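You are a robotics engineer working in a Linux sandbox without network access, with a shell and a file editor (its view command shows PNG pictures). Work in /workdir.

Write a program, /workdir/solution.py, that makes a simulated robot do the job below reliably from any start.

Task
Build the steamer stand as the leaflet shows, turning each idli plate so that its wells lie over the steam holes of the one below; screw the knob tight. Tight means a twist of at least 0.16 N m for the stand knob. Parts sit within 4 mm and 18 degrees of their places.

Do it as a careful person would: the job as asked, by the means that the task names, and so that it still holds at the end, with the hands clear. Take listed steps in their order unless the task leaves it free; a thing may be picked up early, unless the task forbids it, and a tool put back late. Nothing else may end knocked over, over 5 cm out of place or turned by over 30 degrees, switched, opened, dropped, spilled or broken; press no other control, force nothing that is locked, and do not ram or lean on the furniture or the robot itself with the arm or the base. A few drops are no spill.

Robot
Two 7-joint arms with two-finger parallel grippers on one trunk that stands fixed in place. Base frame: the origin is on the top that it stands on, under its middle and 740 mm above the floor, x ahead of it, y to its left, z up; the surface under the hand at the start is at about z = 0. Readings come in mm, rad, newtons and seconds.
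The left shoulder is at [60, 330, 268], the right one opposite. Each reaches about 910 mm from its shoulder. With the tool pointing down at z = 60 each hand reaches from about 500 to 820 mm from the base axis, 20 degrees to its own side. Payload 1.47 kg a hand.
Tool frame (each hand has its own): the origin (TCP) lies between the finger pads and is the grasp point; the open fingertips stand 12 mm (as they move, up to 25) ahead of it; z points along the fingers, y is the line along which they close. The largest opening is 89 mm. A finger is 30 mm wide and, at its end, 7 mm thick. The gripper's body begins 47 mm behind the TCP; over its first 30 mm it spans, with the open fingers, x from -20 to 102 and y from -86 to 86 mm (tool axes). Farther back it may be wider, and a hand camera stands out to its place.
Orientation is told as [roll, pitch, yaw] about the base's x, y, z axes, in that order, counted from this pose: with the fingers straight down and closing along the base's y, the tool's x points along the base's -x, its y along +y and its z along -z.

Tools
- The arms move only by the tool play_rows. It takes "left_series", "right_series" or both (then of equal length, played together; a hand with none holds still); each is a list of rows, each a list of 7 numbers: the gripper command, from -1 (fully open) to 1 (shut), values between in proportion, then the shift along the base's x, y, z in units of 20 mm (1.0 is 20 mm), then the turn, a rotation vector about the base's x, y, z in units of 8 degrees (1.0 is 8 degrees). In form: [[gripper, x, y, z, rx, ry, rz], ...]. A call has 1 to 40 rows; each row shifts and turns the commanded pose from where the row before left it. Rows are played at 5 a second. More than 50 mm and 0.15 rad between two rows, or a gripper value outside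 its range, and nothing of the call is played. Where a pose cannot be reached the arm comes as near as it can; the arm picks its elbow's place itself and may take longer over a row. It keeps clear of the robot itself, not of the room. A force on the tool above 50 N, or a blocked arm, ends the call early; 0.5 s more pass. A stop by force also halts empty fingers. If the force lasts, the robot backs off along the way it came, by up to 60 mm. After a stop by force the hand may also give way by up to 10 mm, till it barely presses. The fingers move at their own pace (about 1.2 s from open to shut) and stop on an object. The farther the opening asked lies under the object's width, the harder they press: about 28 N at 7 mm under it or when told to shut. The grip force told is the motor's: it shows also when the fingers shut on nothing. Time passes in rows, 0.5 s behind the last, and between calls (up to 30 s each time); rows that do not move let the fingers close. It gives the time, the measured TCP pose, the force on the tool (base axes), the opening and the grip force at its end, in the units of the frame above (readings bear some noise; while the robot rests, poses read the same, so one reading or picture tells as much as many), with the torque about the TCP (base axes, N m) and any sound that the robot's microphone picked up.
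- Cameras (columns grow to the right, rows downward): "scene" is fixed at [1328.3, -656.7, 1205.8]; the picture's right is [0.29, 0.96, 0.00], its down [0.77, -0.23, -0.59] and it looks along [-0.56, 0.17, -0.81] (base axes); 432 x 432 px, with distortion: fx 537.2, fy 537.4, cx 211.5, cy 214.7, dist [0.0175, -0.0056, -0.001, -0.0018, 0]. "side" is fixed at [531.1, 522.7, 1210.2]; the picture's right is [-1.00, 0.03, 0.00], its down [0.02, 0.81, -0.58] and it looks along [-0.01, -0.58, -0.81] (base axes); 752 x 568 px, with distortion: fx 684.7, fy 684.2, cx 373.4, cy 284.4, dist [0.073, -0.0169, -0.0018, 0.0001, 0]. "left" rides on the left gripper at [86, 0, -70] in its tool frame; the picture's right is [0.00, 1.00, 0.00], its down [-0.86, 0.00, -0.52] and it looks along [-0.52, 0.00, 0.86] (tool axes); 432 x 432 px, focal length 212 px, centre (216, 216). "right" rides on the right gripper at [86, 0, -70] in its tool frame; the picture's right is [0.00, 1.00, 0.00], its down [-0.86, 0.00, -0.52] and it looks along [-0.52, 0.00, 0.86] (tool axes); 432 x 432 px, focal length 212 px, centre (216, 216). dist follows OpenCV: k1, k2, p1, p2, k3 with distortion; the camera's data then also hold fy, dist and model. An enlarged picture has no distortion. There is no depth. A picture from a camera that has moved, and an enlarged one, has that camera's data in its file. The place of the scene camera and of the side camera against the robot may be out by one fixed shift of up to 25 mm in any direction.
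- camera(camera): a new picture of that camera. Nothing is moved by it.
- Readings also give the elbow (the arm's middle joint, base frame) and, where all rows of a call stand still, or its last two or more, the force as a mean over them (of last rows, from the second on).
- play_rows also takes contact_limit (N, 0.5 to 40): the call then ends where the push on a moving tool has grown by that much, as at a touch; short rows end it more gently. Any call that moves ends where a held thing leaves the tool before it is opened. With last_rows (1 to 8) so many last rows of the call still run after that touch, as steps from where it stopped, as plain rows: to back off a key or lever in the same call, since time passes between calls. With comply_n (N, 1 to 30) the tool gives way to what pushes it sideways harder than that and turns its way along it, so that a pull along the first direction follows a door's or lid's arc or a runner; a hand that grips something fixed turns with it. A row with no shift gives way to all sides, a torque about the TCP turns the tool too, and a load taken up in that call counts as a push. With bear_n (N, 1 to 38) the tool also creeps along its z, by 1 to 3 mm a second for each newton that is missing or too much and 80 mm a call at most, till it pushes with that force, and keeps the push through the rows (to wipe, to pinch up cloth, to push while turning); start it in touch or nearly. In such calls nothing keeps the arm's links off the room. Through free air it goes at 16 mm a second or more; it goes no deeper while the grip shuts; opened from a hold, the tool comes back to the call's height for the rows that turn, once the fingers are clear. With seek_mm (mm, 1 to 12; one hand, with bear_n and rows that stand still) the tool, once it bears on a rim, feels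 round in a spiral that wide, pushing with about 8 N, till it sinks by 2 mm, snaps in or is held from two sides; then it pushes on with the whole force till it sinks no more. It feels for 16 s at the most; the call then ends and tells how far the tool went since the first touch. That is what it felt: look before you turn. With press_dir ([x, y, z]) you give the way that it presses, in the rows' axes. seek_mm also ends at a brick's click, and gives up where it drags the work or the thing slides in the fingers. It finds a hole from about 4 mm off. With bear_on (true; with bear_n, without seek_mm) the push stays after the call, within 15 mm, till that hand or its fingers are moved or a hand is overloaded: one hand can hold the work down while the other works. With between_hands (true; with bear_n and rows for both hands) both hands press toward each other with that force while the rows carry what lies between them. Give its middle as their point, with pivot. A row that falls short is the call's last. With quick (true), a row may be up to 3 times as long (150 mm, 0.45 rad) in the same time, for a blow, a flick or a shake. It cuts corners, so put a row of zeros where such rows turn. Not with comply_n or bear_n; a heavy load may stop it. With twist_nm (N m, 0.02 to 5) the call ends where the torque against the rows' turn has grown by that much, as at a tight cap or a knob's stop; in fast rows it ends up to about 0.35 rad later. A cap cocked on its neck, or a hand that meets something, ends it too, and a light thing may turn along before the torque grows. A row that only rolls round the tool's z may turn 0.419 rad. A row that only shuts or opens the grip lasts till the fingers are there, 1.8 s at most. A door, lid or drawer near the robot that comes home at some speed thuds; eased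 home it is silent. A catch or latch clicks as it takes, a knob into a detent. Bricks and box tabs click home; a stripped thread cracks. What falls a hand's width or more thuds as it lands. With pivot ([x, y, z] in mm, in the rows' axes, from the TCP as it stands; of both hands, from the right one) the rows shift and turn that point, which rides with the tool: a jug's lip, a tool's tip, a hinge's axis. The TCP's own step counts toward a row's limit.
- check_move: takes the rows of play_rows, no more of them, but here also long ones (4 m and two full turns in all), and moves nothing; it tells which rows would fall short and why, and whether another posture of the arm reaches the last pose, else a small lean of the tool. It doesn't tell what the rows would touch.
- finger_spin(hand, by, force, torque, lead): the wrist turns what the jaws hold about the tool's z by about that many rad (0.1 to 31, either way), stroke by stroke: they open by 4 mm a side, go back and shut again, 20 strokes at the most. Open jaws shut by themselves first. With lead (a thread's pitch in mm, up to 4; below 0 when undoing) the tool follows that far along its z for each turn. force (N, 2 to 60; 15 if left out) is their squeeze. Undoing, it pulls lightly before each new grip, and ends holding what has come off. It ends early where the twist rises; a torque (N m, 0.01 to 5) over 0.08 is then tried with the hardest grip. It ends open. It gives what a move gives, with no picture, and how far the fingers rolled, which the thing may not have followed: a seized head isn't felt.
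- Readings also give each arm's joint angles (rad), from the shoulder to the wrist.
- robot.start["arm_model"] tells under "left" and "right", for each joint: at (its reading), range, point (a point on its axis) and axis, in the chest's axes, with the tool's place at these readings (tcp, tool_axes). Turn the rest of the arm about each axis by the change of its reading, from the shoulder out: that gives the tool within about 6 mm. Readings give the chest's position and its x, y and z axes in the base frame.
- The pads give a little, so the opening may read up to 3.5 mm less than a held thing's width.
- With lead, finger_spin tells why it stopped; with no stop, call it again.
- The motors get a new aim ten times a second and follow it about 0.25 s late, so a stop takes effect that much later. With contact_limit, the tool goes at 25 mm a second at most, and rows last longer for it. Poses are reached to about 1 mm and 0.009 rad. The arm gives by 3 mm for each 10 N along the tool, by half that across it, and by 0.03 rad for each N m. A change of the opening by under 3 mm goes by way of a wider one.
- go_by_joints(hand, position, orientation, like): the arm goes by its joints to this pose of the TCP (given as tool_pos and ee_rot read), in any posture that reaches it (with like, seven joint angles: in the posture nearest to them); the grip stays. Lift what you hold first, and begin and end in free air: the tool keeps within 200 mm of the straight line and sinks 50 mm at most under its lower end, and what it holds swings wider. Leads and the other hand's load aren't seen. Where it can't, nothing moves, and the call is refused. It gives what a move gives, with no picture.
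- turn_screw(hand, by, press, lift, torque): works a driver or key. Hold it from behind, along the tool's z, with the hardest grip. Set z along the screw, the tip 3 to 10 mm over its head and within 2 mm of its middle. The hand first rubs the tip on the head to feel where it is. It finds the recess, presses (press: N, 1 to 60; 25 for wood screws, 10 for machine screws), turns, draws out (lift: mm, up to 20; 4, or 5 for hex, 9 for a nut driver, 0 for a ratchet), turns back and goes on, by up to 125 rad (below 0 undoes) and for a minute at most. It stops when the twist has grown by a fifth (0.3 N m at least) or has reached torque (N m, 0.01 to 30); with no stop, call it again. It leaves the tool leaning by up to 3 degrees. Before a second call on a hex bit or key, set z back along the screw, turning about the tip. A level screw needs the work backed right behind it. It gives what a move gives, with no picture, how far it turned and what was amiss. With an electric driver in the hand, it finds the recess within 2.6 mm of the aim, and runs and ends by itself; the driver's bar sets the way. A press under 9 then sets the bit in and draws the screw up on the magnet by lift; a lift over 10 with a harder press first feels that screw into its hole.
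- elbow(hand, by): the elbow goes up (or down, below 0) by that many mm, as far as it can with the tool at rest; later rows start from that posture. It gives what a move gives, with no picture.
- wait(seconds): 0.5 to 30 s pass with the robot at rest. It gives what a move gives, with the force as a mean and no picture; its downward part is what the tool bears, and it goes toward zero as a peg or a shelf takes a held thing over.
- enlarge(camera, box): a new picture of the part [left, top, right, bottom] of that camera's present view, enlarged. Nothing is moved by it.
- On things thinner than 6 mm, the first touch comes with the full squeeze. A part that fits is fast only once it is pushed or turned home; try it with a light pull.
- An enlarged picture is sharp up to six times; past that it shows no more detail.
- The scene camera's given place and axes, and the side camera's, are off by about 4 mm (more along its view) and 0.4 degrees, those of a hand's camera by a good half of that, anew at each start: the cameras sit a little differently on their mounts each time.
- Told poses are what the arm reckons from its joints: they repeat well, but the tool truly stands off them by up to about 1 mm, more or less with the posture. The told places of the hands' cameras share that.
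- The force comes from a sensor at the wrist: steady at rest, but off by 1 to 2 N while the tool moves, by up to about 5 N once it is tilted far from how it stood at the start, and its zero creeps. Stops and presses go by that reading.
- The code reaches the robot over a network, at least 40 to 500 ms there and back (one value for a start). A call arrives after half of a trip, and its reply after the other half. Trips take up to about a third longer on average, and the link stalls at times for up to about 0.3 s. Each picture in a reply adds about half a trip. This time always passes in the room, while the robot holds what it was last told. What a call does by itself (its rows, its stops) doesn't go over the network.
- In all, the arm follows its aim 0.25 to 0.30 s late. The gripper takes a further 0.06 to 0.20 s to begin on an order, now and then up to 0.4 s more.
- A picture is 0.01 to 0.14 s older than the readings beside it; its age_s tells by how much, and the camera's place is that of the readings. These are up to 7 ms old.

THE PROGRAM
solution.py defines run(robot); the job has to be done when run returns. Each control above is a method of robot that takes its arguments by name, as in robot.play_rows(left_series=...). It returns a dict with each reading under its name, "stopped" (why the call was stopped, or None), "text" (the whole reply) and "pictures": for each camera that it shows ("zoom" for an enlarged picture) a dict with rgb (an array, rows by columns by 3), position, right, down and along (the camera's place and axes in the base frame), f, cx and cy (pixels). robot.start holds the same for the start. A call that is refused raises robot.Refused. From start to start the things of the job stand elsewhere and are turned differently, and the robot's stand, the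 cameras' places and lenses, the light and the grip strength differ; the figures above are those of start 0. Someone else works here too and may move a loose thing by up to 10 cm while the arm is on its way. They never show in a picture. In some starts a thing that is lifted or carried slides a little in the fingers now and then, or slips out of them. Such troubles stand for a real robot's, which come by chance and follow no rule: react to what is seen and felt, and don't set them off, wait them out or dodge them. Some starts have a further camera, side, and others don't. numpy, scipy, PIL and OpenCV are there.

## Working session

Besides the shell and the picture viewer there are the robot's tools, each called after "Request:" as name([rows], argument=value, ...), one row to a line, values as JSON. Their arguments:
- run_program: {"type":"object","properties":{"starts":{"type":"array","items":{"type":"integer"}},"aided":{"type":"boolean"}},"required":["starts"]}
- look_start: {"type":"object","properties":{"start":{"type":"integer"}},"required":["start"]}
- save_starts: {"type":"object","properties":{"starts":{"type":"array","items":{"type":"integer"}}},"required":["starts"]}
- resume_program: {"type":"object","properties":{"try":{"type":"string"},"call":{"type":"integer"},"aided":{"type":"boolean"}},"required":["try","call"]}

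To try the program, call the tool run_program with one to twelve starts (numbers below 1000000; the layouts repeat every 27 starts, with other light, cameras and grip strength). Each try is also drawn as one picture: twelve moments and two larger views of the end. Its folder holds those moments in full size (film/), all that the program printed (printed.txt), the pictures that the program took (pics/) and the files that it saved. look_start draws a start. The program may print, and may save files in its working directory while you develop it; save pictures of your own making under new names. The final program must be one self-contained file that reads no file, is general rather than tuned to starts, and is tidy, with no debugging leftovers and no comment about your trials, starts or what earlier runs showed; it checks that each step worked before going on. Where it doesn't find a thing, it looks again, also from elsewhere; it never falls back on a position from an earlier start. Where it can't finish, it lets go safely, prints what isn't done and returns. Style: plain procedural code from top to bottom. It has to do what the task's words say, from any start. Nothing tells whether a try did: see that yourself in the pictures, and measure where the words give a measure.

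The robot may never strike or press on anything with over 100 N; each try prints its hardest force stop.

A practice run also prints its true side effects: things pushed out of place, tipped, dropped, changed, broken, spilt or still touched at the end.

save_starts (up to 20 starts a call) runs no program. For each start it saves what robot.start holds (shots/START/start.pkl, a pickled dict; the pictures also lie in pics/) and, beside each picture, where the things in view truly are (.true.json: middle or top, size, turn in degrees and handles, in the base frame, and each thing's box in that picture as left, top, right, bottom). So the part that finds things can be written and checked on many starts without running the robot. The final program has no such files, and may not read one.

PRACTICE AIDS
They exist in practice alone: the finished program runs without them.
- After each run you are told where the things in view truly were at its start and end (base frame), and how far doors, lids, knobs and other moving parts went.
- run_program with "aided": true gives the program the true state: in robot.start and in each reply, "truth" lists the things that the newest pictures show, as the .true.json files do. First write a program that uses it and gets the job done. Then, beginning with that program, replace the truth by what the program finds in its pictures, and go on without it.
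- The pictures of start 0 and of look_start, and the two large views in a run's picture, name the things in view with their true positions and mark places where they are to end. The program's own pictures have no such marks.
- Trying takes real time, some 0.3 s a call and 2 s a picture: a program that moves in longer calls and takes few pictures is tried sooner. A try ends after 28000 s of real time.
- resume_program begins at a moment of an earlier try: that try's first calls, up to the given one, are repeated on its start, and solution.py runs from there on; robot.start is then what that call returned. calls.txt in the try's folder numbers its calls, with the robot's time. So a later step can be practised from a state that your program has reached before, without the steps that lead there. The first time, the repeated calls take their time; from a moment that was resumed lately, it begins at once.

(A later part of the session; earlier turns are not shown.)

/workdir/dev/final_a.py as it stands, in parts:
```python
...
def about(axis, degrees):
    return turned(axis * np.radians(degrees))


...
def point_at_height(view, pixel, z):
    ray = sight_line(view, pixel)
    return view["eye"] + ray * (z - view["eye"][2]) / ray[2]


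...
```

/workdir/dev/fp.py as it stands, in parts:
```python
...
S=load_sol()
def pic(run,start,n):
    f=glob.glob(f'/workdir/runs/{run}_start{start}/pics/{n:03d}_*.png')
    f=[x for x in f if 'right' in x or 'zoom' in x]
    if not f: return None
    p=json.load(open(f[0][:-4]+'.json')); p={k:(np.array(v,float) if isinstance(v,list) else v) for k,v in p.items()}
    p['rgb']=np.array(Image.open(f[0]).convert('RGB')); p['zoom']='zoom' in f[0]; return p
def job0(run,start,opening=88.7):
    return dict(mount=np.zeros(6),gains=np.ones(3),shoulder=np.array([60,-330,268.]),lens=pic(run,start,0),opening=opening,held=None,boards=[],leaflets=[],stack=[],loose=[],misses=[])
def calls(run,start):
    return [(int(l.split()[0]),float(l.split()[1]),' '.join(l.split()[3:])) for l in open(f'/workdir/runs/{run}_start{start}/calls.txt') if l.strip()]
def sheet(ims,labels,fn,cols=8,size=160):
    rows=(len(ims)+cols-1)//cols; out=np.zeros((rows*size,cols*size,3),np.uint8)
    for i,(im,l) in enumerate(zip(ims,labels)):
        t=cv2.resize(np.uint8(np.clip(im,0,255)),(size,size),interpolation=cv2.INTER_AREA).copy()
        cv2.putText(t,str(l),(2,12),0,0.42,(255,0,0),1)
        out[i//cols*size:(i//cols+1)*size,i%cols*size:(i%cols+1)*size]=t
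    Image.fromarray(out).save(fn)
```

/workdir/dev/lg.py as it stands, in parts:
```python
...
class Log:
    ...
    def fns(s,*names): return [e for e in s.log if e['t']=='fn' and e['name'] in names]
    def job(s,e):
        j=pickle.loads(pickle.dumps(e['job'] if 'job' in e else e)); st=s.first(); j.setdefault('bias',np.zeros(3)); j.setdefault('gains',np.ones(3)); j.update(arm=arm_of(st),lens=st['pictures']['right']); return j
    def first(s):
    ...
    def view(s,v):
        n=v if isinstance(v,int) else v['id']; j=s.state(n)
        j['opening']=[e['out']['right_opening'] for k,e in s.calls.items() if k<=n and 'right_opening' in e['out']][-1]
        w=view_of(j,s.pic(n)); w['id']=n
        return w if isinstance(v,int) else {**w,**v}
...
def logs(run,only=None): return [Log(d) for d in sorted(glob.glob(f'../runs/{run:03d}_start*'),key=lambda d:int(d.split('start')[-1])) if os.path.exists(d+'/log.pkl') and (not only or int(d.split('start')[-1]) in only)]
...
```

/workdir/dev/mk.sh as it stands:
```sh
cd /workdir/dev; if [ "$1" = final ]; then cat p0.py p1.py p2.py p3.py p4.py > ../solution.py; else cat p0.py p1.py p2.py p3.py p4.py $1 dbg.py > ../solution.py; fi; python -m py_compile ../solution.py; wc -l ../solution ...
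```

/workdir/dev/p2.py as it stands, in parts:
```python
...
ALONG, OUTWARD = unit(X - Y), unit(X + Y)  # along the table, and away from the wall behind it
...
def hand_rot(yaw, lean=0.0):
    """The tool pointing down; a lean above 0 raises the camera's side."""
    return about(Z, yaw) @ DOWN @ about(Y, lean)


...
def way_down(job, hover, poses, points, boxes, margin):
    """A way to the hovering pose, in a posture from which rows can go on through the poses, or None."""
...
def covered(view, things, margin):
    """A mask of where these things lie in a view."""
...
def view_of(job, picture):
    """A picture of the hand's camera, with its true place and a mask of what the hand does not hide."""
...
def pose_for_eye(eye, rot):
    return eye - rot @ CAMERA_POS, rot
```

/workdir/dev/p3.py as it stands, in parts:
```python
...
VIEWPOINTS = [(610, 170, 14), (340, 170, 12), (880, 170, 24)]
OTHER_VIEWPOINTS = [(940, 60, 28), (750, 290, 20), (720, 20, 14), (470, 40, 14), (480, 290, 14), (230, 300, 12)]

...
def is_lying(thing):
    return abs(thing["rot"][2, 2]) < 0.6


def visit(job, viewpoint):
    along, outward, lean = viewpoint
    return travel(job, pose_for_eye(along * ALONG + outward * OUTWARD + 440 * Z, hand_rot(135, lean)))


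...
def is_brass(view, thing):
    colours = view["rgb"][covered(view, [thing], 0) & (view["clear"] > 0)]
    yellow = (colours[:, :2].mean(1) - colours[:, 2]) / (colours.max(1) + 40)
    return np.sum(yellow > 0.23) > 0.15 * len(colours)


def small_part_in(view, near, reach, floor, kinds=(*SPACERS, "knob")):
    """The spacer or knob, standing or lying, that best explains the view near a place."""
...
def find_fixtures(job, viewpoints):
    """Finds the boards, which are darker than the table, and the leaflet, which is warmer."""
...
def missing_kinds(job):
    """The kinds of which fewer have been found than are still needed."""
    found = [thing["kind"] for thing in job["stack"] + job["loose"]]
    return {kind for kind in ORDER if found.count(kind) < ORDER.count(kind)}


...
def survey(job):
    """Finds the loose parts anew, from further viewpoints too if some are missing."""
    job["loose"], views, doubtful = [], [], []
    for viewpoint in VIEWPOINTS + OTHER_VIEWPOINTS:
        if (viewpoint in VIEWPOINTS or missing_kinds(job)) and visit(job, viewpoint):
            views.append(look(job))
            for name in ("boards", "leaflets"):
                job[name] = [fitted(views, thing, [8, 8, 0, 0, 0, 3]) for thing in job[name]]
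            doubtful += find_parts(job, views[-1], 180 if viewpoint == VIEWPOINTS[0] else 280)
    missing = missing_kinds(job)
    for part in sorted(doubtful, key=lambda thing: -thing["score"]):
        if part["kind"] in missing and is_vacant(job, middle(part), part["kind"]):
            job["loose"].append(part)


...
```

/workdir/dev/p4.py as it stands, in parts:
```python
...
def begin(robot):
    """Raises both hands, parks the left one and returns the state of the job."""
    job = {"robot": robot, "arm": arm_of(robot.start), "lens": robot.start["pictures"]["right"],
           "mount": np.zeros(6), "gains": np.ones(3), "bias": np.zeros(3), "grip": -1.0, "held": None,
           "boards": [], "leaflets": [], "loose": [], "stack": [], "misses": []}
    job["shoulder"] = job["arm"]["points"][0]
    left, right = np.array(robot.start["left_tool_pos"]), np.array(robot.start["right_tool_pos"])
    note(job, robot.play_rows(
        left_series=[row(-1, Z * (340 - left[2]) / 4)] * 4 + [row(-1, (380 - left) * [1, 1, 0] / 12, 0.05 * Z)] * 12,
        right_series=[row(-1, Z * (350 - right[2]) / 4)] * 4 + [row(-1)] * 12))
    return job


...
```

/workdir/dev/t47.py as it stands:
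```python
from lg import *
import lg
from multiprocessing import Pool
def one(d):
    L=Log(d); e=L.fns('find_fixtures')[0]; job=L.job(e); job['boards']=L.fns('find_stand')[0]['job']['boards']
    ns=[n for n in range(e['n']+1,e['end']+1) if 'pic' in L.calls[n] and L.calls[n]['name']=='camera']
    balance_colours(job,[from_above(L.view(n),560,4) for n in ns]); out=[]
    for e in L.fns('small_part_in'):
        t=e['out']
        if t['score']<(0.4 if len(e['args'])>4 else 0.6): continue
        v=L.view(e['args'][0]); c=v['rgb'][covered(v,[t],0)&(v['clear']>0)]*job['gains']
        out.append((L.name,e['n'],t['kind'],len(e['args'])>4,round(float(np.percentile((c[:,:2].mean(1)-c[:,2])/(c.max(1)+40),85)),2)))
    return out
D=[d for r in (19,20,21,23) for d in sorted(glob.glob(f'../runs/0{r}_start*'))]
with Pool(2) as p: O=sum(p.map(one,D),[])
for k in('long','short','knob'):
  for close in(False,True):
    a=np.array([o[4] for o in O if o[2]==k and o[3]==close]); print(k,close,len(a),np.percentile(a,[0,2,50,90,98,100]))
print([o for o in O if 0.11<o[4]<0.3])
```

```bash
cd /workdir/dev && sed -i 's/np.sum(yellow > 0.23)/np.sum(yellow > 0.19)/' p3.py && cat > t48.py <<'EOF'
from fp import *
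run,start=sys.argv[1],int(sys.argv[2]); job=job0(run,start); ims=[];ls=[]
T=np.array(eval(sys.argv[3]),float)
P=[(n,p) for n in range(1,1400) if (p:=pic(run,start,n))]
W=[p for n,p in P if not p['zoom']]
it=iter(W[:3]); S.visit=lambda j,v:True; S.look=lambda j:S.view_of(j,next(it)); S.find_fixtures(job,S.VIEWPOINTS)
print('wide',[n for n,p in P if not p['zoom']])
for n,p in P:
    if not p['zoom']: continue
    v=S.view_of(job,p); pl=S.point_at_height(v,np.array(p['rgb'].shape[:2])/2,22)
    if np.linalg.norm(T-pl[:2],axis=1).min()>22: continue
    t=S.small_part_in(v,pl,14,6)
    c=v['rgb'][S.covered(v,[t],0)&(v['clear']>0)]; y=(c[:,:2].mean(1)-c[:,2])/(c.max(1)+40)
    print(n,pl.round(),v['eye'].round(),t['kind'],S.is_lying(t),round(t['score'],2),np.percentile(y,[50,85,92,96]).round(2))
    ims.append(v['rgb']);ls.append(n)
sheet(ims[:16],ls,'/tmp/s48.png',8,160)
EOF
python t48.py 024 194 "[(618,-296),(371,-89)]"
```

```text
wide [4, 6, 9, 11, 29, 46, 66, 78, 87, 94, 100, 117, 124, 402, 406, 410, 420, 424, 428, 432, 441, 448, 464, 468, 472, 481, 485, 489, 495, 505, 512, 524, 528, 534, 543, 548, 554, 558, 566, 573, 588, 592, 597, 604, 607, 611, 617, 627, 633, 651, 655, 660, 671, 675, 679, 683, 691, 758, 762, 766, 769]
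53 [ 616. -295.   22.] [ 551. -311.  440.] short False 0.72 [0.02 0.19 0.27 0.34]
70 [371. -91.  22.] [ 360. -120.  439.] short False 0.85 [0.38 0.47 0.48 0.49]
176 [ 617. -281.   22.] [ 616. -178.  136.] short False 0.86 [0.41 0.49 0.49 0.5 ]
412 [371. -88.  22.] [ 361. -120.  440.] short False 0.79 [0.38 0.48 0.49 0.5 ]
474 [372. -90.  22.] [ 360. -120.  440.] short False 0.81 [0.38 0.48 0.49 0.49]
536 [370. -90.  22.] [ 360. -121.  440.] short False 0.82 [0.39 0.47 0.48 0.49]
599 [371. -90.  22.] [ 361. -120.  440.] short False 0.8 [0.38 0.48 0.49 0.5 ]
662 [371. -89.  22.] [ 360. -120.  440.] short False 0.81 [0.38 0.48 0.49 0.49]
705 [ 628. -286.   22.] [ 346. -382.  396.] knob True 0.32 [0.04 0.09 0.1  0.1 ]
748 [371. -89.  22.] [455. -89. 216.] short False 0.42 [0.36 0.49 0.49 0.5 ]
805 [ 620. -297.   22.] [ 650. -496.  220.] knob True 0.21 [0.04 0.07 0.08 0.09]
```

View /tmp/s48.png

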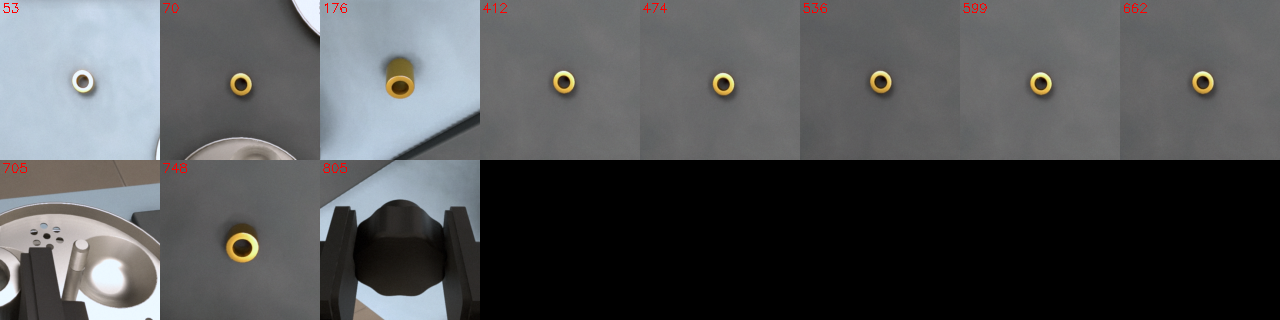

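```bash
cd /workdir/dev && python - <<'EOF'
def sub(fn, pairs):
    s = open(fn).read()
    for a, b in pairs:
        assert s.count(a) == 1, (fn, a, s.count(a))
        s = s.replace(a, b)
    open(fn, 'w').write(s)
sub('p3.py', [("""    colours = view["rgb"][covered(view, [thing], 0) & (view["clear"] > 0)]
""","""    glare = view["rgb"].min(2) > 215
    colours = view["rgb"][covered(view, [thing], 0) & (view["clear"] > 0) & ~glare]
"""),
("""    job["loose"], views, doubtful = [], [], []
    for viewpoint in VIEWPOINTS + OTHER_VIEWPOINTS:
        if (viewpoint in VIEWPOINTS or missing_kinds(job)) and visit(job, viewpoint):
""","""    job["loose"], views, doubtful = [], [], []
    # After a survey that missed something, the viewpoints move, and the glare with them.
    aside = about(Z, 140 * job["short_surveys"]) @ X * 60 * (job["short_surveys"] > 0)
    for viewpoint in VIEWPOINTS + OTHER_VIEWPOINTS:
        if (viewpoint in VIEWPOINTS or missing_kinds(job)) and visit(job, viewpoint + aside):
"""),
("""    missing = missing_kinds(job)
""","""    missing = missing_kinds(job)
    job["short_surveys"] += bool(missing)
""")])
s=open('p3.py').read().replace('short_surveys','failed_surveys'); open('p3.py','w').write(s)
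sub('p4.py', [(""""stack": [], "misses": []}""",""""stack": [], "misses": [], "failed_surveys": 0}""")])
sub('t47.py', [("*job['gains']\n","*job['gains']; c=c[c.min(1)<=215]\n"),("0.11<o[4]<0.3","0.125<o[4]<0.33")])
sub('t48.py', [("&(v['clear']>0)];","&(v['clear']>0)]; c=c[c.min(1)<=215];")])
sub('lg.py', [("j.setdefault('gains',np.ones(3));","j.setdefault('gains',np.ones(3)); j.setdefault('failed_surveys',0);")])
EOF
python t48.py 024 194 "[(618,-296)]" | sed -n 2,3p; OMP_NUM_THREADS=1 timeout 500 python t47.py; cat > t49.py <<'EOF'
from lg import *
for L in logs(23)[:4]:
    e=L.fns('add_part')[-1]; job=L.job(e); s=''
    for k in range(9):
        aside=about(Z,140*k)@X*60*(k>0)
        for vp in VIEWPOINTS+OTHER_VIEWPOINTS:
            a,o,l=vp+aside; goal=pose_for_eye(a*ALONG+o*OUTWARD+440*Z,hand_rot(135,l)); job['opening']=89
            w=way_down(job,goal,[],None,None,0); s+='-' if w is None else str(len(w))
            if w: job['pose'],job['joints']=w[-1]
        s+=' '
    print(L.name,s)
EOF
python t49.py
```

```text
53 [ 616. -295.   22.] [ 551. -311.  440.] short False 0.72 [0.11 0.26 0.33 0.4 ]
176 [ 617. -281.   22.] [ 616. -178.  136.] short False 0.86 [0.41 0.49 0.49 0.5 ]
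long False 188 [0.02 0.03 0.05 0.09 0.12 0.12]
long True 168 [0.04 0.05 0.08 0.1  0.12 0.14]
short False 109 [0.31 0.32 0.46 0.47 0.48 0.48]
short True 85 [0.4  0.43 0.47 0.49 0.49 0.5 ]
knob False 65 [0.02 0.03 0.04 0.05 0.05 0.05]
knob True 43 [0.03 0.03 0.05 0.06 0.07 0.07]
[('137', 273, 'long', True, 0.14), ('173', 33, 'short', False, 0.31), ('164', 359, 'long', True, 0.13), ('174', 27, 'short', False, 0.32), ('174', 89, 'short', False, 0.31)]
162 111111-11 111111-11 111111-11 1111-1111 111111-11 111111-11 111111111 111111-11 1111-1111 
163 111111-11 111111-11 111111-11 1111-1111 111111-11 111111-11 111111111 111111-11 1111-1111 
164 111111-11 111111-11 111111-11 1111-1111 111111-11 111111-11 111111111 111111-11 1111-1111 
166 111111-11 111111-11 111111-11 1111-1111 111111-11 111111-11 111111111 111111-11 1111-1111 
```

```bash
cd /workdir/dev && sed -i 's/(470, 40, 14)/(490, 90, 14)/' p3.py && python t49.py | head -2 && cd .. && sh dev/mk.sh
```

```text
162 111111111 111111111 111111-11 1111-1111 111111-11 111111111 111111111 111111-11 1111-1111 
163 111111111 111111111 111111-11 1111-1111 111111-11 111111111 111111111 111111-11 1111-1111 
1596 ../solution.py
```

Request:
run_program(starts=[191,198,201,202,203,204,205,206,207,208,209,210])

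```text
start 191: the program ran to its end; ended at 973 s after 621 calls; force stops 1, the hardest at 74 N; side effects: none; picture: runs/027_start191/film.png
truly, at the start (base frame, mm): steamer stand middle [535.0, -268.0, 107.0], turned 66.0 degrees; dhokla pan middle [871.0, -468.0, 23.0], turned 132.0 degrees; short spacer middle [626.0, -172.0, 7.0], turned 178.0 degrees; dhokla pan middle [723.0, -652.0, 23.0], turned -173.0 degrees; long spacer middle [433.0, -351.0, 13.0], turned -80.0 degrees; idli plate middle [627.0, -443.0, 24.0], turned -39.0 degrees; long spacer middle [734.0, -390.0, 25.0], turned 37.0 degrees; idli plate middle [361.0, -180.0, 24.0], turned 134.0 degrees; long spacer middle [586.0, -127.0, 13.0], turned -95.0 degrees; idli plate middle [143.0, -112.0, 22.0], turned -45.0 degrees; long spacer middle [562.0, -32.0, 8.0], turned -44.0 degrees; idli plate middle [267.0, 23.0, 24.0], turned 42.0 degrees; short spacer middle [239.0, -228.0, 7.0], turned -131.0 degrees; stand knob middle [471.0, -411.0, 13.0], turned -89.0 degrees; plate board middle [343.0, -88.0, 6.0], turned 135.0 degrees; steamer stand leaflet middle [282.0, -540.0, 133.0], turned 143.0 degrees
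truly, at the end (base frame, mm): steamer stand middle [534.0, -272.0, 107.0], turned 65.0 degrees; dhokla pan middle [534.0, -272.0, 61.0], turned 131.0 degrees; short spacer middle [534.0, -272.0, 43.0], turned -175.0 degrees; dhokla pan middle [534.0, -272.0, 25.0], turned -173.0 degrees; long spacer middle [533.0, -273.0, 113.0], turned -88.0 degrees; idli plate middle [534.0, -273.0, 183.0], turned -17.0 degrees; long spacer middle [534.0, -273.0, 142.0], turned 28.0 degrees; idli plate middle [534.0, -272.0, 126.0], turned 103.0 degrees; long spacer middle [534.0, -273.0, 85.0], turned -104.0 degrees; idli plate middle [533.0, -272.0, 155.0], turned -77.0 degrees; long spacer middle [533.0, -272.0, 170.0], turned -31.0 degrees; idli plate middle [534.0, -272.0, 98.0], turned 43.0 degrees; short spacer middle [534.0, -272.0, 193.0], turned -138.0 degrees; stand knob middle [534.0, -272.0, 214.0], turned 132.0 degrees; plate board middle [343.0, -88.0, 6.0], turned 135.0 degrees; steamer stand leaflet middle [282.0, -540.0, 133.0], turned 143.0 degrees
The knob is tight, at 0.25 N m.
The steamer stand is built.
22survey 124fetch 130survey 234fetch 237take 243measur 248survey 331fetch 334take 339measur 344survey 366fetch 369take 374measur 379survey
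clock 972.5 calls 621 cpu 74

start 198: the program ran to its end; ended at 713 s after 456 calls; force stops 0; side effects: none; picture: runs/027_start198/film.png
truly, at the start (base frame, mm): steamer stand middle [488.0, -297.0, 107.0], turned -153.0 degrees; dhokla pan middle [890.0, -514.0, 23.0], turned -52.0 degrees; short spacer middle [759.0, -399.0, 19.0], turned 162.0 degrees; dhokla pan middle [739.0, -663.0, 23.0], turned -75.0 degrees; long spacer middle [552.0, -192.0, 13.0], turned -65.0 degrees; idli plate middle [600.0, -502.0, 24.0], turned -173.0 degrees; long spacer middle [697.0, -168.0, 13.0], turned 153.0 degrees; idli plate middle [263.0, -196.0, 24.0], turned -52.0 degrees; long spacer middle [525.0, -81.0, 25.0], turned -43.0 degrees; idli plate middle [159.0, -53.0, 24.0], turned -138.0 degrees; long spacer middle [621.0, -163.0, 13.0], turned 5.0 degrees; idli plate middle [375.0, 50.0, 24.0], turned 127.0 degrees; short spacer middle [649.0, -250.0, 7.0], turned 143.0 degrees; stand knob middle [740.0, -219.0, 13.0], turned 27.0 degrees; steamer stand leaflet middle [323.0, -556.0, 133.0], turned 139.0 degrees; plate board middle [314.0, -78.0, 6.0], turned 130.0 degrees
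truly, at the end (base frame, mm): steamer stand middle [491.0, -296.0, 107.0], turned -158.0 degrees; dhokla pan middle [491.0, -295.0, 61.0], turned -57.0 degrees; short spacer middle [491.0, -296.0, 193.0], turned 146.0 degrees; dhokla pan middle [491.0, -295.0, 25.0], turned -81.0 degrees; long spacer middle [491.0, -295.0, 85.0], turned -77.0 degrees; idli plate middle [492.0, -296.0, 98.0], turned 176.0 degrees; long spacer middle [490.0, -296.0, 170.0], turned 145.0 degrees; idli plate middle [492.0, -296.0, 183.0], turned -4.0 degrees; long spacer middle [490.0, -296.0, 142.0], turned -35.0 degrees; idli plate middle [491.0, -296.0, 155.0], turned 176.0 degrees; long spacer middle [491.0, -295.0, 113.0], turned 8.0 degrees; idli plate middle [491.0, -296.0, 126.0], turned 116.0 degrees; short spacer middle [490.0, -296.0, 43.0], turned 130.0 degrees; stand knob middle [491.0, -296.0, 214.0], turned 33.0 degrees; steamer stand leaflet middle [323.0, -556.0, 133.0], turned 139.0 degrees; plate board middle [314.0, -78.0, 6.0], turned 130.0 degrees
The knob is tight, at 0.28 N m.
The steamer stand is built.
22survey
clock 713.1 calls 456 cpu 37

start 201: the program ran to its end; ended at 768 s after 472 calls; force stops 0; side effects: none; picture: runs/027_start201/film.png
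truly, at the start (base frame, mm): steamer stand middle [516.0, -373.0, 107.0], turned 133.0 degrees; dhokla pan middle [873.0, -545.0, 23.0], turned -101.0 degrees; short spacer middle [787.0, -347.0, 8.0], turned 120.0 degrees; dhokla pan middle [722.0, -684.0, 23.0], turned -129.0 degrees; long spacer middle [689.0, -429.0, 25.0], turned 37.0 degrees; idli plate middle [607.0, -519.0, 24.0], turned -118.0 degrees; long spacer middle [507.0, -198.0, 25.0], turned -44.0 degrees; idli plate middle [336.0, -278.0, 24.0], turned -136.0 degrees; long spacer middle [671.0, -210.0, 13.0], turned 158.0 degrees; idli plate middle [133.0, -174.0, 24.0], turned 161.0 degrees; long spacer middle [417.0, -415.0, 13.0], turned 69.0 degrees; idli plate middle [317.0, 27.0, 24.0], turned -113.0 degrees; short spacer middle [653.0, -288.0, 7.0], turned 126.0 degrees; stand knob middle [383.0, -123.0, 25.0], turned -39.0 degrees; plate board middle [324.0, -157.0, 6.0], turned 135.0 degrees; steamer stand leaflet middle [296.0, -610.0, 133.0], turned 133.0 degrees
truly, at the end (base frame, mm): steamer stand middle [517.0, -372.0, 107.0], turned 132.0 degrees; dhokla pan middle [517.0, -372.0, 61.0], turned -103.0 degrees; short spacer middle [517.0, -373.0, 193.0], turned 44.0 degrees; dhokla pan middle [517.0, -373.0, 25.0], turned -131.0 degrees; long spacer middle [517.0, -373.0, 142.0], turned 28.0 degrees; idli plate middle [517.0, -372.0, 155.0], turned -121.0 degrees; long spacer middle [517.0, -372.0, 170.0], turned -39.0 degrees; idli plate middle [517.0, -372.0, 126.0], turned 179.0 degrees; long spacer middle [518.0, -373.0, 113.0], turned 164.0 degrees; idli plate middle [516.0, -373.0, 183.0], turned 179.0 degrees; long spacer middle [517.0, -373.0, 85.0], turned 119.0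 degrees; idli plate middle [516.0, -372.0, 98.0], turned -122.0 degrees; short spacer middle [517.0, -372.0, 43.0], turned 116.0 degrees; stand knob middle [517.0, -372.0, 214.0], turned 21.0 degrees; plate board middle [324.0, -157.0, 6.0], turned 135.0 degrees
The knob is tight, at 0.30 N m.
The steamer stand is built.
22survey 354set_do
clock 767.5 calls 472 cpu 39

start 202: the program ran to its end; ended at 780 s after 491 calls; force stops 0; side effects: none; picture: runs/027_start202/film.png
truly, at the start (base frame, mm): steamer stand middle [520.0, -357.0, 107.0], turned 135.0 degrees; dhokla pan middle [891.0, -521.0, 23.0], turned 123.0 degrees; short spacer middle [666.0, -225.0, 7.0], turned 78.0 degrees; dhokla pan middle [706.0, -743.0, 22.0], turned 15.0 degrees; long spacer middle [702.0, -441.0, 25.0], turned 5.0 degrees; idli plate middle [602.0, -531.0, 24.0], turned 147.0 degrees; long spacer middle [605.0, -185.0, 13.0], turned 166.0 degrees; idli plate middle [316.0, -305.0, 24.0], turned 37.0 degrees; long spacer middle [627.0, -392.0, 25.0], turned 57.0 degrees; idli plate middle [223.0, -159.0, 24.0], turned -130.0 degrees; long spacer middle [591.0, -304.0, 13.0], turned 49.0 degrees; idli plate middle [311.0, 18.0, 23.0], turned 4.0 degrees; short spacer middle [424.0, -390.0, 7.0], turned -133.0 degrees; stand knob middle [712.0, -312.0, 25.0], turned 24.0 degrees; plate board middle [343.0, -159.0, 6.0], turned 135.0 degrees; steamer stand leaflet middle [305.0, -626.0, 133.0], turned 147.0 degrees
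truly, at the end (base frame, mm): steamer stand middle [522.0, -359.0, 107.0], turned 134.0 degrees; dhokla pan middle [522.0, -359.0, 61.0], turned 120.0 degrees; short spacer middle [522.0, -359.0, 193.0], turned 69.0 degrees; dhokla pan middle [522.0, -359.0, 25.0], turned 15.0 degrees; long spacer middle [522.0, -359.0, 170.0], turned -3.0 degrees; idli plate middle [522.0, -358.0, 98.0], turned 149.0 degrees; long spacer middle [522.0, -359.0, 142.0], turned 148.0 degrees; idli plate middle [522.0, -359.0, 155.0], turned 29.0 degrees; long spacer middle [522.0, -358.0, 113.0], turned 44.0 degrees; idli plate middle [522.0, -359.0, 183.0], turned -151.0 degrees; long spacer middle [522.0, -359.0, 85.0], turned 59.0 degrees; idli plate middle [522.0, -359.0, 126.0], turned -31.0 degrees; short spacer middle [521.0, -359.0, 43.0], turned -127.0 degrees; stand knob middle [522.0, -359.0, 214.0], turned 109.0 degrees; plate board middle [343.0, -159.0, 6.0], turned 135.0 degrees
The knob is tight, at 0.30 N m.
The steamer stand is built.
22survey 106fetch 109take 114measur 118survey
clock 780.0 calls 491 cpu 46

start 203: the program ran to its end; ended at 846 s after 438 calls; force stops 0; side effects: none; picture: runs/027_start203/film.png
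truly, at the start (base frame, mm): steamer stand middle [472.0, -335.0, 107.0], turned 49.0 degrees; dhokla pan middle [898.0, -533.0, 21.0], turned -48.0 degrees; short spacer middle [559.0, -170.0, 7.0], turned 167.0 degrees; dhokla pan middle [700.0, -677.0, 23.0], turned 169.0 degrees; long spacer middle [383.0, -432.0, 13.0], turned 2.0 degrees; idli plate middle [567.0, -498.0, 24.0], turned 146.0 degrees; long spacer middle [525.0, -255.0, 13.0], turned 77.0 degrees; idli plate middle [281.0, -284.0, 24.0], turned -48.0 degrees; long spacer middle [693.0, -328.0, 25.0], turned 159.0 degrees; idli plate middle [110.0, -128.0, 24.0], turned -1.0 degrees; long spacer middle [612.0, -313.0, 13.0], turned -94.0 degrees; idli plate middle [328.0, 19.0, 24.0], turned 145.0 degrees; short spacer middle [615.0, -259.0, 7.0], turned -93.0 degrees; stand knob middle [646.0, -197.0, 13.0], turned 126.0 degrees; steamer stand leaflet middle [345.0, -630.0, 133.0], turned 135.0 degrees; plate board middle [291.0, -118.0, 6.0], turned 133.0 degrees
truly, at the end (base frame, mm): steamer stand middle [473.0, -335.0, 107.0], turned 46.0 degrees; dhokla pan middle [473.0, -334.0, 61.0], turned -52.0 degrees; short spacer middle [473.0, -335.0, 193.0], turned 155.0 degrees; dhokla pan middle [474.0, -335.0, 25.0], turned 167.0 degrees; long spacer middle [473.0, -334.0, 113.0], turned -2.0 degrees; idli plate middle [474.0, -334.0, 126.0], turned -168.0 degrees; long spacer middle [474.0, -334.0, 85.0], turned 91.0 degrees; idli plate middle [473.0, -334.0, 183.0], turned -49.0 degrees; long spacer middle [473.0, -334.0, 170.0], turned 162.0 degrees; idli plate middle [474.0, -334.0, 155.0], turned 12.0 degrees; long spacer middle [473.0, -335.0, 142.0], turned -104.0 degrees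; idli plate middle [474.0, -335.0, 98.0], turned 132.0 degrees; short spacer middle [474.0, -334.0, 43.0], turned -88.0 degrees; stand knob middle [473.0, -335.0, 214.0], turned -161.0 degrees; plate board middle [291.0, -118.0, 6.0], turned 133.0 degrees
The knob is tight, at 0.26 N m.
The steamer stand is built.
22survey
clock 846.1 calls 438 cpu 34

start 204: the program ran to its end; ended at 694 s after 446 calls; force stops 0; side effects: none; picture: runs/027_start204/film.png
truly, at the start (base frame, mm): steamer stand middle [507.0, -293.0, 107.0], turned 124.0 degrees; dhokla pan middle [814.0, -550.0, 23.0], turned 162.0 degrees; short spacer middle [651.0, -306.0, 19.0], turned 76.0 degrees; dhokla pan middle [707.0, -704.0, 23.0], turned -137.0 degrees; long spacer middle [536.0, -95.0, 13.0], turned 150.0 degrees; idli plate middle [605.0, -457.0, 24.0], turned 123.0 degrees; long spacer middle [595.0, -203.0, 13.0], turned 90.0 degrees; idli plate middle [281.0, -248.0, 24.0], turned 36.0 degrees; long spacer middle [648.0, -190.0, 13.0], turned 19.0 degrees; idli plate middle [108.0, -149.0, 23.0], turned 102.0 degrees; long spacer middle [407.0, -105.0, 25.0], turned -177.0 degrees; idli plate middle [257.0, -20.0, 24.0], turned -146.0 degrees; short spacer middle [388.0, -353.0, 7.0], turned -63.0 degrees; stand knob middle [462.0, -93.0, 25.0], turned 87.0 degrees; steamer stand leaflet middle [281.0, -521.0, 133.0], turned 135.0 degrees; plate board middle [308.0, -124.0, 6.0], turned 135.0 degrees
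truly, at the end (base frame, mm): steamer stand middle [509.0, -291.0, 107.0], turned 121.0 degrees; dhokla pan middle [510.0, -291.0, 61.0], turned 159.0 degrees; short spacer middle [510.0, -292.0, 193.0], turned 70.0 degrees; dhokla pan middle [509.0, -291.0, 25.0], turned -137.0 degrees; long spacer middle [510.0, -292.0, 170.0], turned 163.0 degrees; idli plate middle [510.0, -291.0, 98.0], turned 116.0 degrees; long spacer middle [509.0, -291.0, 85.0], turned 87.0 degrees; idli plate middle [509.0, -291.0, 155.0], turned -3.0 degrees; long spacer middle [509.0, -291.0, 113.0], turned 27.0 degrees; idli plate middle [509.0, -292.0, 183.0], turned 57.0 degrees; long spacer middle [510.0, -291.0, 142.0], turned 173.0 degrees; idli plate middle [510.0, -291.0, 126.0], turned 177.0 degrees; short spacer middle [509.0, -292.0, 43.0], turned -57.0 degrees; stand knob middle [509.0, -291.0, 214.0], turned -55.0 degrees; plate board middle [308.0, -124.0, 6.0], turned 135.0 degrees; steamer stand leaflet middle [281.0, -521.0, 133.0], turned 135.0 degrees
The knob is tight, at 0.26 N m.
The steamer stand is built.
22survey
clock 694.0 calls 446 cpu 36

start 205: the program ran to its end; ended at 691 s after 449 calls; force stops 0; side effects: none; picture: runs/027_start205/film.png
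truly, at the start (base frame, mm): steamer stand middle [551.0, -327.0, 107.0], turned 140.0 degrees; dhokla pan middle [880.0, -519.0, 23.0], turned 28.0 degrees; short spacer middle [776.0, -344.0, 7.0], turned 153.0 degrees; dhokla pan middle [739.0, -709.0, 23.0], turned -156.0 degrees; long spacer middle [677.0, -417.0, 25.0], turned -178.0 degrees; idli plate middle [598.0, -534.0, 24.0], turned 145.0 degrees; long spacer middle [588.0, -227.0, 13.0], turned -49.0 degrees; idli plate middle [343.0, -279.0, 24.0], turned -175.0 degrees; long spacer middle [475.0, -116.0, 25.0], turned 135.0 degrees; idli plate middle [150.0, -198.0, 21.0], turned 32.0 degrees; long spacer middle [296.0, -140.0, 25.0], turned -159.0 degrees; idli plate middle [328.0, -20.0, 24.0], turned -33.0 degrees; short spacer middle [724.0, -287.0, 7.0], turned -148.0 degrees; stand knob middle [445.0, -455.0, 13.0], turned -54.0 degrees; steamer stand leaflet middle [346.0, -599.0, 133.0], turned 131.0 degrees; plate board middle [343.0, -159.0, 6.0], turned 135.0 degrees
truly, at the end (base frame, mm): steamer stand middle [553.0, -325.0, 107.0], turned 138.0 degrees; dhokla pan middle [554.0, -325.0, 61.0], turned 25.0 degrees; short spacer middle [553.0, -325.0, 193.0], turned 146.0 degrees; dhokla pan middle [553.0, -325.0, 25.0], turned -157.0 degrees; long spacer middle [553.0, -324.0, 113.0], turned -166.0 degrees; idli plate middle [553.0, -325.0, 98.0], turned 148.0 degrees; long spacer middle [553.0, -324.0, 85.0], turned -58.0 degrees; idli plate middle [552.0, -325.0, 155.0], turned 149.0 degrees; long spacer middle [553.0, -324.0, 142.0], turned 141.0 degrees; idli plate middle [553.0, -325.0, 183.0], turned 89.0 degrees; long spacer middle [552.0, -325.0, 170.0], turned -152.0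 degrees; idli plate middle [552.0, -325.0, 126.0], turned -32.0 degrees; short spacer middle [553.0, -324.0, 43.0], turned -149.0 degrees; stand knob middle [553.0, -325.0, 214.0], turned 66.0 degrees; plate board middle [343.0, -159.0, 6.0], turned 135.0 degrees
The knob is tight, at 0.27 N m.
The steamer stand is built.
22survey
clock 690.6 calls 449 cpu 38

start 206: the program ran to its end; ended at 817 s after 491 calls; force stops 0; side effects: none; picture: runs/027_start206/film.png
truly, at the start (base frame, mm): steamer stand middle [528.0, -371.0, 107.0], turned 136.0 degrees; dhokla pan middle [858.0, -508.0, 23.0], turned -179.0 degrees; short spacer middle [658.0, -286.0, 7.0], turned -77.0 degrees; dhokla pan middle [723.0, -720.0, 23.0], turned 15.0 degrees; long spacer middle [650.0, -413.0, 25.0], turned 42.0 degrees; idli plate middle [601.0, -540.0, 24.0], turned 142.0 degrees; long spacer middle [467.0, -444.0, 13.0], turned 171.0 degrees; idli plate middle [347.0, -277.0, 24.0], turned -177.0 degrees; long spacer middle [656.0, -198.0, 13.0], turned 51.0 degrees; idli plate middle [232.0, -153.0, 24.0], turned -132.0 degrees; long spacer middle [646.0, -346.0, 13.0], turned 166.0 degrees; idli plate middle [351.0, 42.0, 22.0], turned 26.0 degrees; short spacer middle [491.0, -69.0, 19.0], turned 102.0 degrees; stand knob middle [566.0, -252.0, 13.0], turned 124.0 degrees; steamer stand leaflet middle [292.0, -607.0, 133.0], turned 151.0 degrees; plate board middle [352.0, -157.0, 6.0], turned 133.0 degrees
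truly, at the end (base frame, mm): steamer stand middle [530.0, -370.0, 107.0], turned 135.0 degrees; dhokla pan middle [531.0, -370.0, 61.0], turned -173.0 degrees; short spacer middle [531.0, -370.0, 43.0], turned -91.0 degrees; dhokla pan middle [530.0, -371.0, 25.0], turned 15.0 degrees; long spacer middle [530.0, -371.0, 142.0], turned 44.0 degrees; idli plate middle [531.0, -371.0, 155.0], turned 178.0 degrees; long spacer middle [529.0, -371.0, 85.0], turned -151.0 degrees; idli plate middle [530.0, -370.0, 98.0], turned 178.0 degrees; long spacer middle [531.0, -370.0, 170.0], turned 81.0 degrees; idli plate middle [531.0, -370.0, 183.0], turned -121.0 degrees; long spacer middle [530.0, -371.0, 113.0], turned 156.0 degrees; idli plate middle [529.0, -370.0, 126.0], turned -2.0 degrees; short spacer middle [530.0, -371.0, 193.0], turned 92.0 degrees; stand knob middle [530.0, -370.0, 214.0], turned 156.0 degrees; plate board middle [352.0, -157.0, 6.0], turned 133.0 degrees
The knob is tight, at 0.26 N m.
The steamer stand is built.
22survey 282fetch 285take 290measur 295survey 402set_do
clock 816.5 calls 491 cpu 45

start 207: the program ran to its end; ended at 701 s after 447 calls; force stops 0; side effects: none; picture: runs/027_start207/film.png
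truly, at the start (base frame, mm): steamer stand middle [593.0, -302.0, 107.0], turned 137.0 degrees; dhokla pan middle [911.0, -436.0, 23.0], turned 67.0 degrees; short spacer middle [640.0, -189.0, 7.0], turned -65.0 degrees; dhokla pan middle [760.0, -634.0, 23.0], turned 148.0 degrees; long spacer middle [739.0, -385.0, 25.0], turned -29.0 degrees; idli plate middle [664.0, -463.0, 24.0], turned 146.0 degrees; long spacer middle [484.0, -320.0, 13.0], turned -126.0 degrees; idli plate middle [414.0, -209.0, 24.0], turned -175.0 degrees; long spacer middle [587.0, -167.0, 13.0], turned 127.0 degrees; idli plate middle [293.0, -88.0, 24.0], turned -130.0 degrees; long spacer middle [684.0, -250.0, 13.0], turned 20.0 degrees; idli plate middle [456.0, 45.0, 24.0], turned 61.0 degrees; short spacer middle [736.0, -187.0, 7.0], turned -26.0 degrees; stand knob middle [592.0, -74.0, 25.0], turned -123.0 degrees; steamer stand leaflet middle [382.0, -545.0, 133.0], turned 130.0 degrees; plate board middle [414.0, -88.0, 6.0], turned 135.0 degrees
truly, at the end (base frame, mm): steamer stand middle [594.0, -301.0, 107.0], turned 136.0 degrees; dhokla pan middle [594.0, -300.0, 61.0], turned 66.0 degrees; short spacer middle [594.0, -300.0, 43.0], turned -75.0 degrees; dhokla pan middle [594.0, -302.0, 25.0], turned 147.0 degrees; long spacer middle [594.0, -301.0, 170.0], turned -15.0 degrees; idli plate middle [594.0, -301.0, 155.0], turned 58.0 degrees; long spacer middle [594.0, -301.0, 113.0], turned -134.0 degrees; idli plate middle [594.0, -301.0, 183.0], turned -122.0 degrees; long spacer middle [594.0, -301.0, 142.0], turned 117.0 degrees; idli plate middle [593.0, -302.0, 126.0], turned -122.0 degrees; long spacer middle [594.0, -301.0, 85.0], turned 25.0 degrees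; idli plate middle [594.0, -301.0, 98.0], turned 59.0 degrees; short spacer middle [594.0, -301.0, 193.0], turned -31.0 degrees; stand knob middle [594.0, -301.0, 214.0], turned -130.0 degrees; plate board middle [414.0, -88.0, 6.0], turned 135.0 degrees; steamer stand leaflet middle [382.0, -545.0, 133.0], turned 130.0 degrees
The knob is tight, at 0.29 N m.
The steamer stand is built.
20survey
clock 701.3 calls 447 cpu 37

start 208: the program ran to its end; ended at 728 s after 484 calls; force stops 0; side effects: none; picture: runs/027_start208/film.png
truly, at the start (base frame, mm): steamer stand middle [487.0, -337.0, 107.0], turned 45.0 degrees; dhokla pan middle [880.0, -442.0, 23.0], turned -120.0 degrees; short spacer middle [763.0, -256.0, 8.0], turned -42.0 degrees; dhokla pan middle [765.0, -605.0, 23.0], turned -135.0 degrees; long spacer middle [749.0, -405.0, 25.0], turned -24.0 degrees; idli plate middle [583.0, -481.0, 24.0], turned -30.0 degrees; long spacer middle [441.0, -423.0, 13.0], turned 47.0 degrees; idli plate middle [348.0, -224.0, 24.0], turned -144.0 degrees; long spacer middle [720.0, -318.0, 25.0], turned -119.0 degrees; idli plate middle [152.0, -147.0, 19.0], turned -45.0 degrees; long spacer middle [473.0, -47.0, 25.0], turned -167.0 degrees; idli plate middle [398.0, 46.0, 24.0], turned 39.0 degrees; short spacer middle [634.0, -112.0, 7.0], turned -52.0 degrees; stand knob middle [589.0, -210.0, 13.0], turned -51.0 degrees; steamer stand leaflet middle [303.0, -545.0, 133.0], turned 128.0 degrees; plate board middle [352.0, -83.0, 6.0], turned 136.0 degrees
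truly, at the end (base frame, mm): steamer stand middle [489.0, -339.0, 107.0], turned 45.0 degrees; dhokla pan middle [490.0, -339.0, 61.0], turned -125.0 degrees; short spacer middle [490.0, -339.0, 193.0], turned 45.0 degrees; dhokla pan middle [490.0, -339.0, 25.0], turned -140.0 degrees; long spacer middle [490.0, -339.0, 170.0], turned -32.0 degrees; idli plate middle [489.0, -339.0, 126.0], turned -16.0 degrees; long spacer middle [489.0, -339.0, 85.0], turned 33.0 degrees; idli plate middle [489.0, -340.0, 155.0], turned 165.0 degrees; long spacer middle [489.0, -339.0, 142.0], turned -137.0 degrees; idli plate middle [490.0, -339.0, 183.0], turned -16.0 degrees; long spacer middle [490.0, -339.0, 113.0], turned -160.0 degrees; idli plate middle [489.0, -339.0, 98.0], turned 45.0 degrees; short spacer middle [489.0, -338.0, 43.0], turned -46.0 degrees; stand knob middle [489.0, -339.0, 214.0], turned 66.0 degrees; plate board middle [352.0, -83.0, 6.0], turned 136.0 degrees; steamer stand leaflet middle [303.0, -545.0, 133.0], turned 128.0 degrees
The knob is tight, at 0.26 N m.
The steamer stand is built.
22survey
clock 727.8 calls 484 cpu 46

start 209: the program ran to its end; ended at 729 s after 472 calls; force stops 0; side effects: none; picture: runs/027_start209/film.png
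truly, at the start (base frame, mm): steamer stand middle [512.0, -363.0, 107.0], turned -34.0 degrees; dhokla pan middle [862.0, -633.0, 22.0], turned 107.0 degrees; short spacer middle [650.0, -382.0, 19.0], turned 164.0 degrees; dhokla pan middle [656.0, -715.0, 23.0], turned 113.0 degrees; long spacer middle [807.0, -356.0, 13.0], turned 134.0 degrees; idli plate middle [571.0, -547.0, 24.0], turned 141.0 degrees; long spacer middle [748.0, -298.0, 13.0], turned -9.0 degrees; idli plate middle [334.0, -304.0, 24.0], turned -44.0 degrees; long spacer middle [478.0, -476.0, 13.0], turned -63.0 degrees; idli plate middle [176.0, -209.0, 24.0], turned 161.0 degrees; long spacer middle [690.0, -237.0, 13.0], turned -107.0 degrees; idli plate middle [287.0, 28.0, 23.0], turned 154.0 degrees; short spacer middle [591.0, -213.0, 7.0], turned -89.0 degrees; stand knob middle [399.0, -212.0, 25.0], turned -68.0 degrees; steamer stand leaflet middle [271.0, -598.0, 133.0], turned 135.0 degrees; plate board middle [326.0, -153.0, 6.0], turned 138.0 degrees
truly, at the end (base frame, mm): steamer stand middle [514.0, -365.0, 107.0], turned -36.0 degrees; dhokla pan middle [515.0, -366.0, 61.0], turned 106.0 degrees; short spacer middle [514.0, -365.0, 43.0], turned 163.0 degrees; dhokla pan middle [514.0, -366.0, 25.0], turned 111.0 degrees; long spacer middle [515.0, -365.0, 170.0], turned 140.0 degrees; idli plate middle [514.0, -365.0, 98.0], turned 133.0 degrees; long spacer middle [515.0, -366.0, 142.0], turned -18.0 degrees; idli plate middle [515.0, -366.0, 155.0], turned 13.0 degrees; long spacer middle [515.0, -366.0, 85.0], turned -27.0 degrees; idli plate middle [515.0, -365.0, 183.0], turned -167.0 degrees; long spacer middle [515.0, -366.0, 113.0], turned -117.0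 degrees; idli plate middle [515.0, -365.0, 126.0], turned -167.0 degrees; short spacer middle [515.0, -365.0, 193.0], turned -98.0 degrees; stand knob middle [514.0, -365.0, 214.0], turned 18.0 degrees; plate board middle [326.0, -153.0, 6.0], turned 138.0 degrees
The knob is tight, at 0.25 N m.
The steamer stand is built.
22survey 313thread
clock 728.5 calls 472 cpu 42

start 210: the program ran to its end; ended at 888 s after 547 calls; force stops 0; side effects: none; picture: runs/027_start210/film.png
truly, at the start (base frame, mm): steamer stand middle [555.0, -251.0, 107.0], turned 135.0 degrees; dhokla pan middle [931.0, -401.0, 23.0], turned -40.0 degrees; short spacer middle [687.0, -137.0, 7.0], turned -87.0 degrees; dhokla pan middle [833.0, -576.0, 22.0], turned -154.0 degrees; long spacer middle [754.0, -426.0, 25.0], turned 84.0 degrees; idli plate middle [607.0, -449.0, 24.0], turned 125.0 degrees; long spacer middle [694.0, -183.0, 13.0], turned 118.0 degrees; idli plate middle [378.0, -167.0, 24.0], turned -174.0 degrees; long spacer middle [629.0, -194.0, 13.0], turned 176.0 degrees; idli plate middle [255.0, -49.0, 24.0], turned -129.0 degrees; long spacer middle [646.0, -85.0, 13.0], turned -8.0 degrees; idli plate middle [512.0, -11.0, 24.0], turned -155.0 degrees; short spacer middle [622.0, -140.0, 7.0], turned -5.0 degrees; stand knob middle [704.0, -270.0, 25.0], turned -60.0 degrees; plate board middle [376.0, -47.0, 6.0], turned 136.0 degrees; steamer stand leaflet middle [361.0, -524.0, 133.0], turned 142.0 degrees
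truly, at the end (base frame, mm): steamer stand middle [557.0, -251.0, 107.0], turned 135.0 degrees; dhokla pan middle [557.0, -251.0, 61.0], turned -39.0 degrees; short spacer middle [557.0, -252.0, 193.0], turned -80.0 degrees; dhokla pan middle [557.0, -252.0, 25.0], turned -154.0 degrees; long spacer middle [557.0, -252.0, 170.0], turned 91.0 degrees; idli plate middle [557.0, -251.0, 155.0], turned 90.0 degrees; long spacer middle [557.0, -251.0, 113.0], turned 111.0 degrees; idli plate middle [557.0, -252.0, 183.0], turned 151.0 degrees; long spacer middle [557.0, -251.0, 85.0], turned -176.0 degrees; idli plate middle [557.0, -251.0, 126.0], turned -90.0 degrees; long spacer middle [557.0, -252.0, 142.0], turned 1.0 degrees; idli plate middle [557.0, -251.0, 98.0], turned -150.0 degrees; short spacer middle [557.0, -251.0, 43.0], turned 2.0 degrees; stand knob middle [557.0, -251.0, 214.0], turned -174.0 degrees; steamer stand leaflet middle [361.0, -524.0, 133.0], turned 142.0 degrees; plate board middle [376.0, -47.0, 6.0], turned 136.0 degrees
The knob is tight, at 0.24 N m.
The steamer stand is built.
22survey 162fetch 165take 170measur 174survey 238fetch 241take 247measur 252survey
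clock 888.0 calls 547 cpu 60
```

```bash
cd /workdir/dev && python t36.py 27 | cut -c1-200 | head -12; python - <<'EOF'
from lg import *
L=logs(27,[191])[0]
for n,e in L.calls.items():
    s=e['out'].get('stopped')
    if s and ('force' in s or 'block' in s) : print(n,e['name'],s[:300],{k:v for k,v in e['kw'].items() if 'series' not in k})
EOF
```

```text
27 191 237 idli (626,-444,25) lean 0 hold (0,68,27) EMPTY -> found [(73, 0)]
27 191 334 idli (638,-516,25) lean 0 hold (0,68,27) LOST at +2 play -> found [(33, 1)]
27 191 369 idli (143,-113,24) lean 11 hold (0,68,27) LOST at +2 play -> found [(59, 0)]
27 202 109 pan (892,-521,23) lean 19 hold (-0,62,46) blocked -> found [(93, 0)]
27 206 285 long (656,-197,13) lean 0 hold (0,-0,22) LOST at +1 play -> found [(11, 0)]
27 210 165 idli (513,-11,25) lean 1 hold (-0,68,27) LOST at +1 play -> found [(4, 0)]
27 210 241 long (694,-183,13) lean 32 hold (4,0,24) EMPTY -> found [(59, 0)]
[(('idli', 0), 48), (('idli', 10), 4), (('knob', 0), 12), (('knob', 10), 1), (('long', 0), 11), (('long', 10), 2), (('long', 20), 10), (('long', 30), 17), (('long', 40), 8), (('long', 50), 2), (('pan'
68 play_rows stopped in row 9 (right hand): the force on the tool changed by as much as was asked; the commanded pose now lies on the row's line, as far along as the tool got {'contact_limit': 2.5}
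94 play_rows stopped in row 9 (right hand): the force on the tool changed by as much as was asked; the commanded pose now lies on the row's line, as far along as the tool got {'contact_limit': 2.5}
126 go_by_joints stopped (right hand): the force on the tool passed its limit at 74 N (the readings are from after the stop); the commanded pose is now the measured one {'hand': 'right', 'position': [422.5092480186806, -352.45377845388333, 138.7021003911461], 'like': [0.3313525324726304, -0.37574057963806506, -0.7, 2.7621191057337353, -2.2713133617441215, -0.03013367448901107, -1.2764706241535677], 'orientation': [-2.524354896707238e-29, -0.6981317007977316, -2.3294767532126223e-13]}
178 play_rows stopped in row 9 (right hand): the force on the tool changed by as much as was asked; the commanded pose now lies on the row's line, as far along as the tool got {'contact_limit': 2.5}
203 play_rows stopped in row 11 (right hand): the force on the tool changed by as much as was asked; the commanded pose now lies on the row's line, as far along as the tool got {'contact_limit': 2.5}
229 play_rows stopped in row 10 (right hand): the force on the tool changed by as much as was asked; the commanded pose now lies on the row's line, as far along as the tool got {'contact_limit': 2.5}
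301 play_rows stopped in row 10 (right hand): the force on the tool changed by as much as was asked; the commanded pose now lies on the row's line, as far along as the tool got {'contact_limit': 2.5}
326 play_rows stopped in row 9 (right hand): the force on the tool changed by as much as was asked; the commanded pose now lies on the row's line, as far along as the tool got {'contact_limit': 2.5}
451 play_rows stopped in row 11 (right hand): the force on the tool changed by as much as was asked; the commanded pose now lies on the row's line, as far along as the tool got {'contact_limit': 2.5}
504 play_rows stopped in row 11 (right hand): the force on the tool changed by as much as was asked; the commanded pose now lies on the row's line, as far along as the tool got {'contact_limit': 2.5}
530 play_rows stopped in row 8 (right hand): the force on the tool changed by as much as was asked; the commanded pose now lies on the row's line, as far along as the tool got {'contact_limit': 2.5}
```

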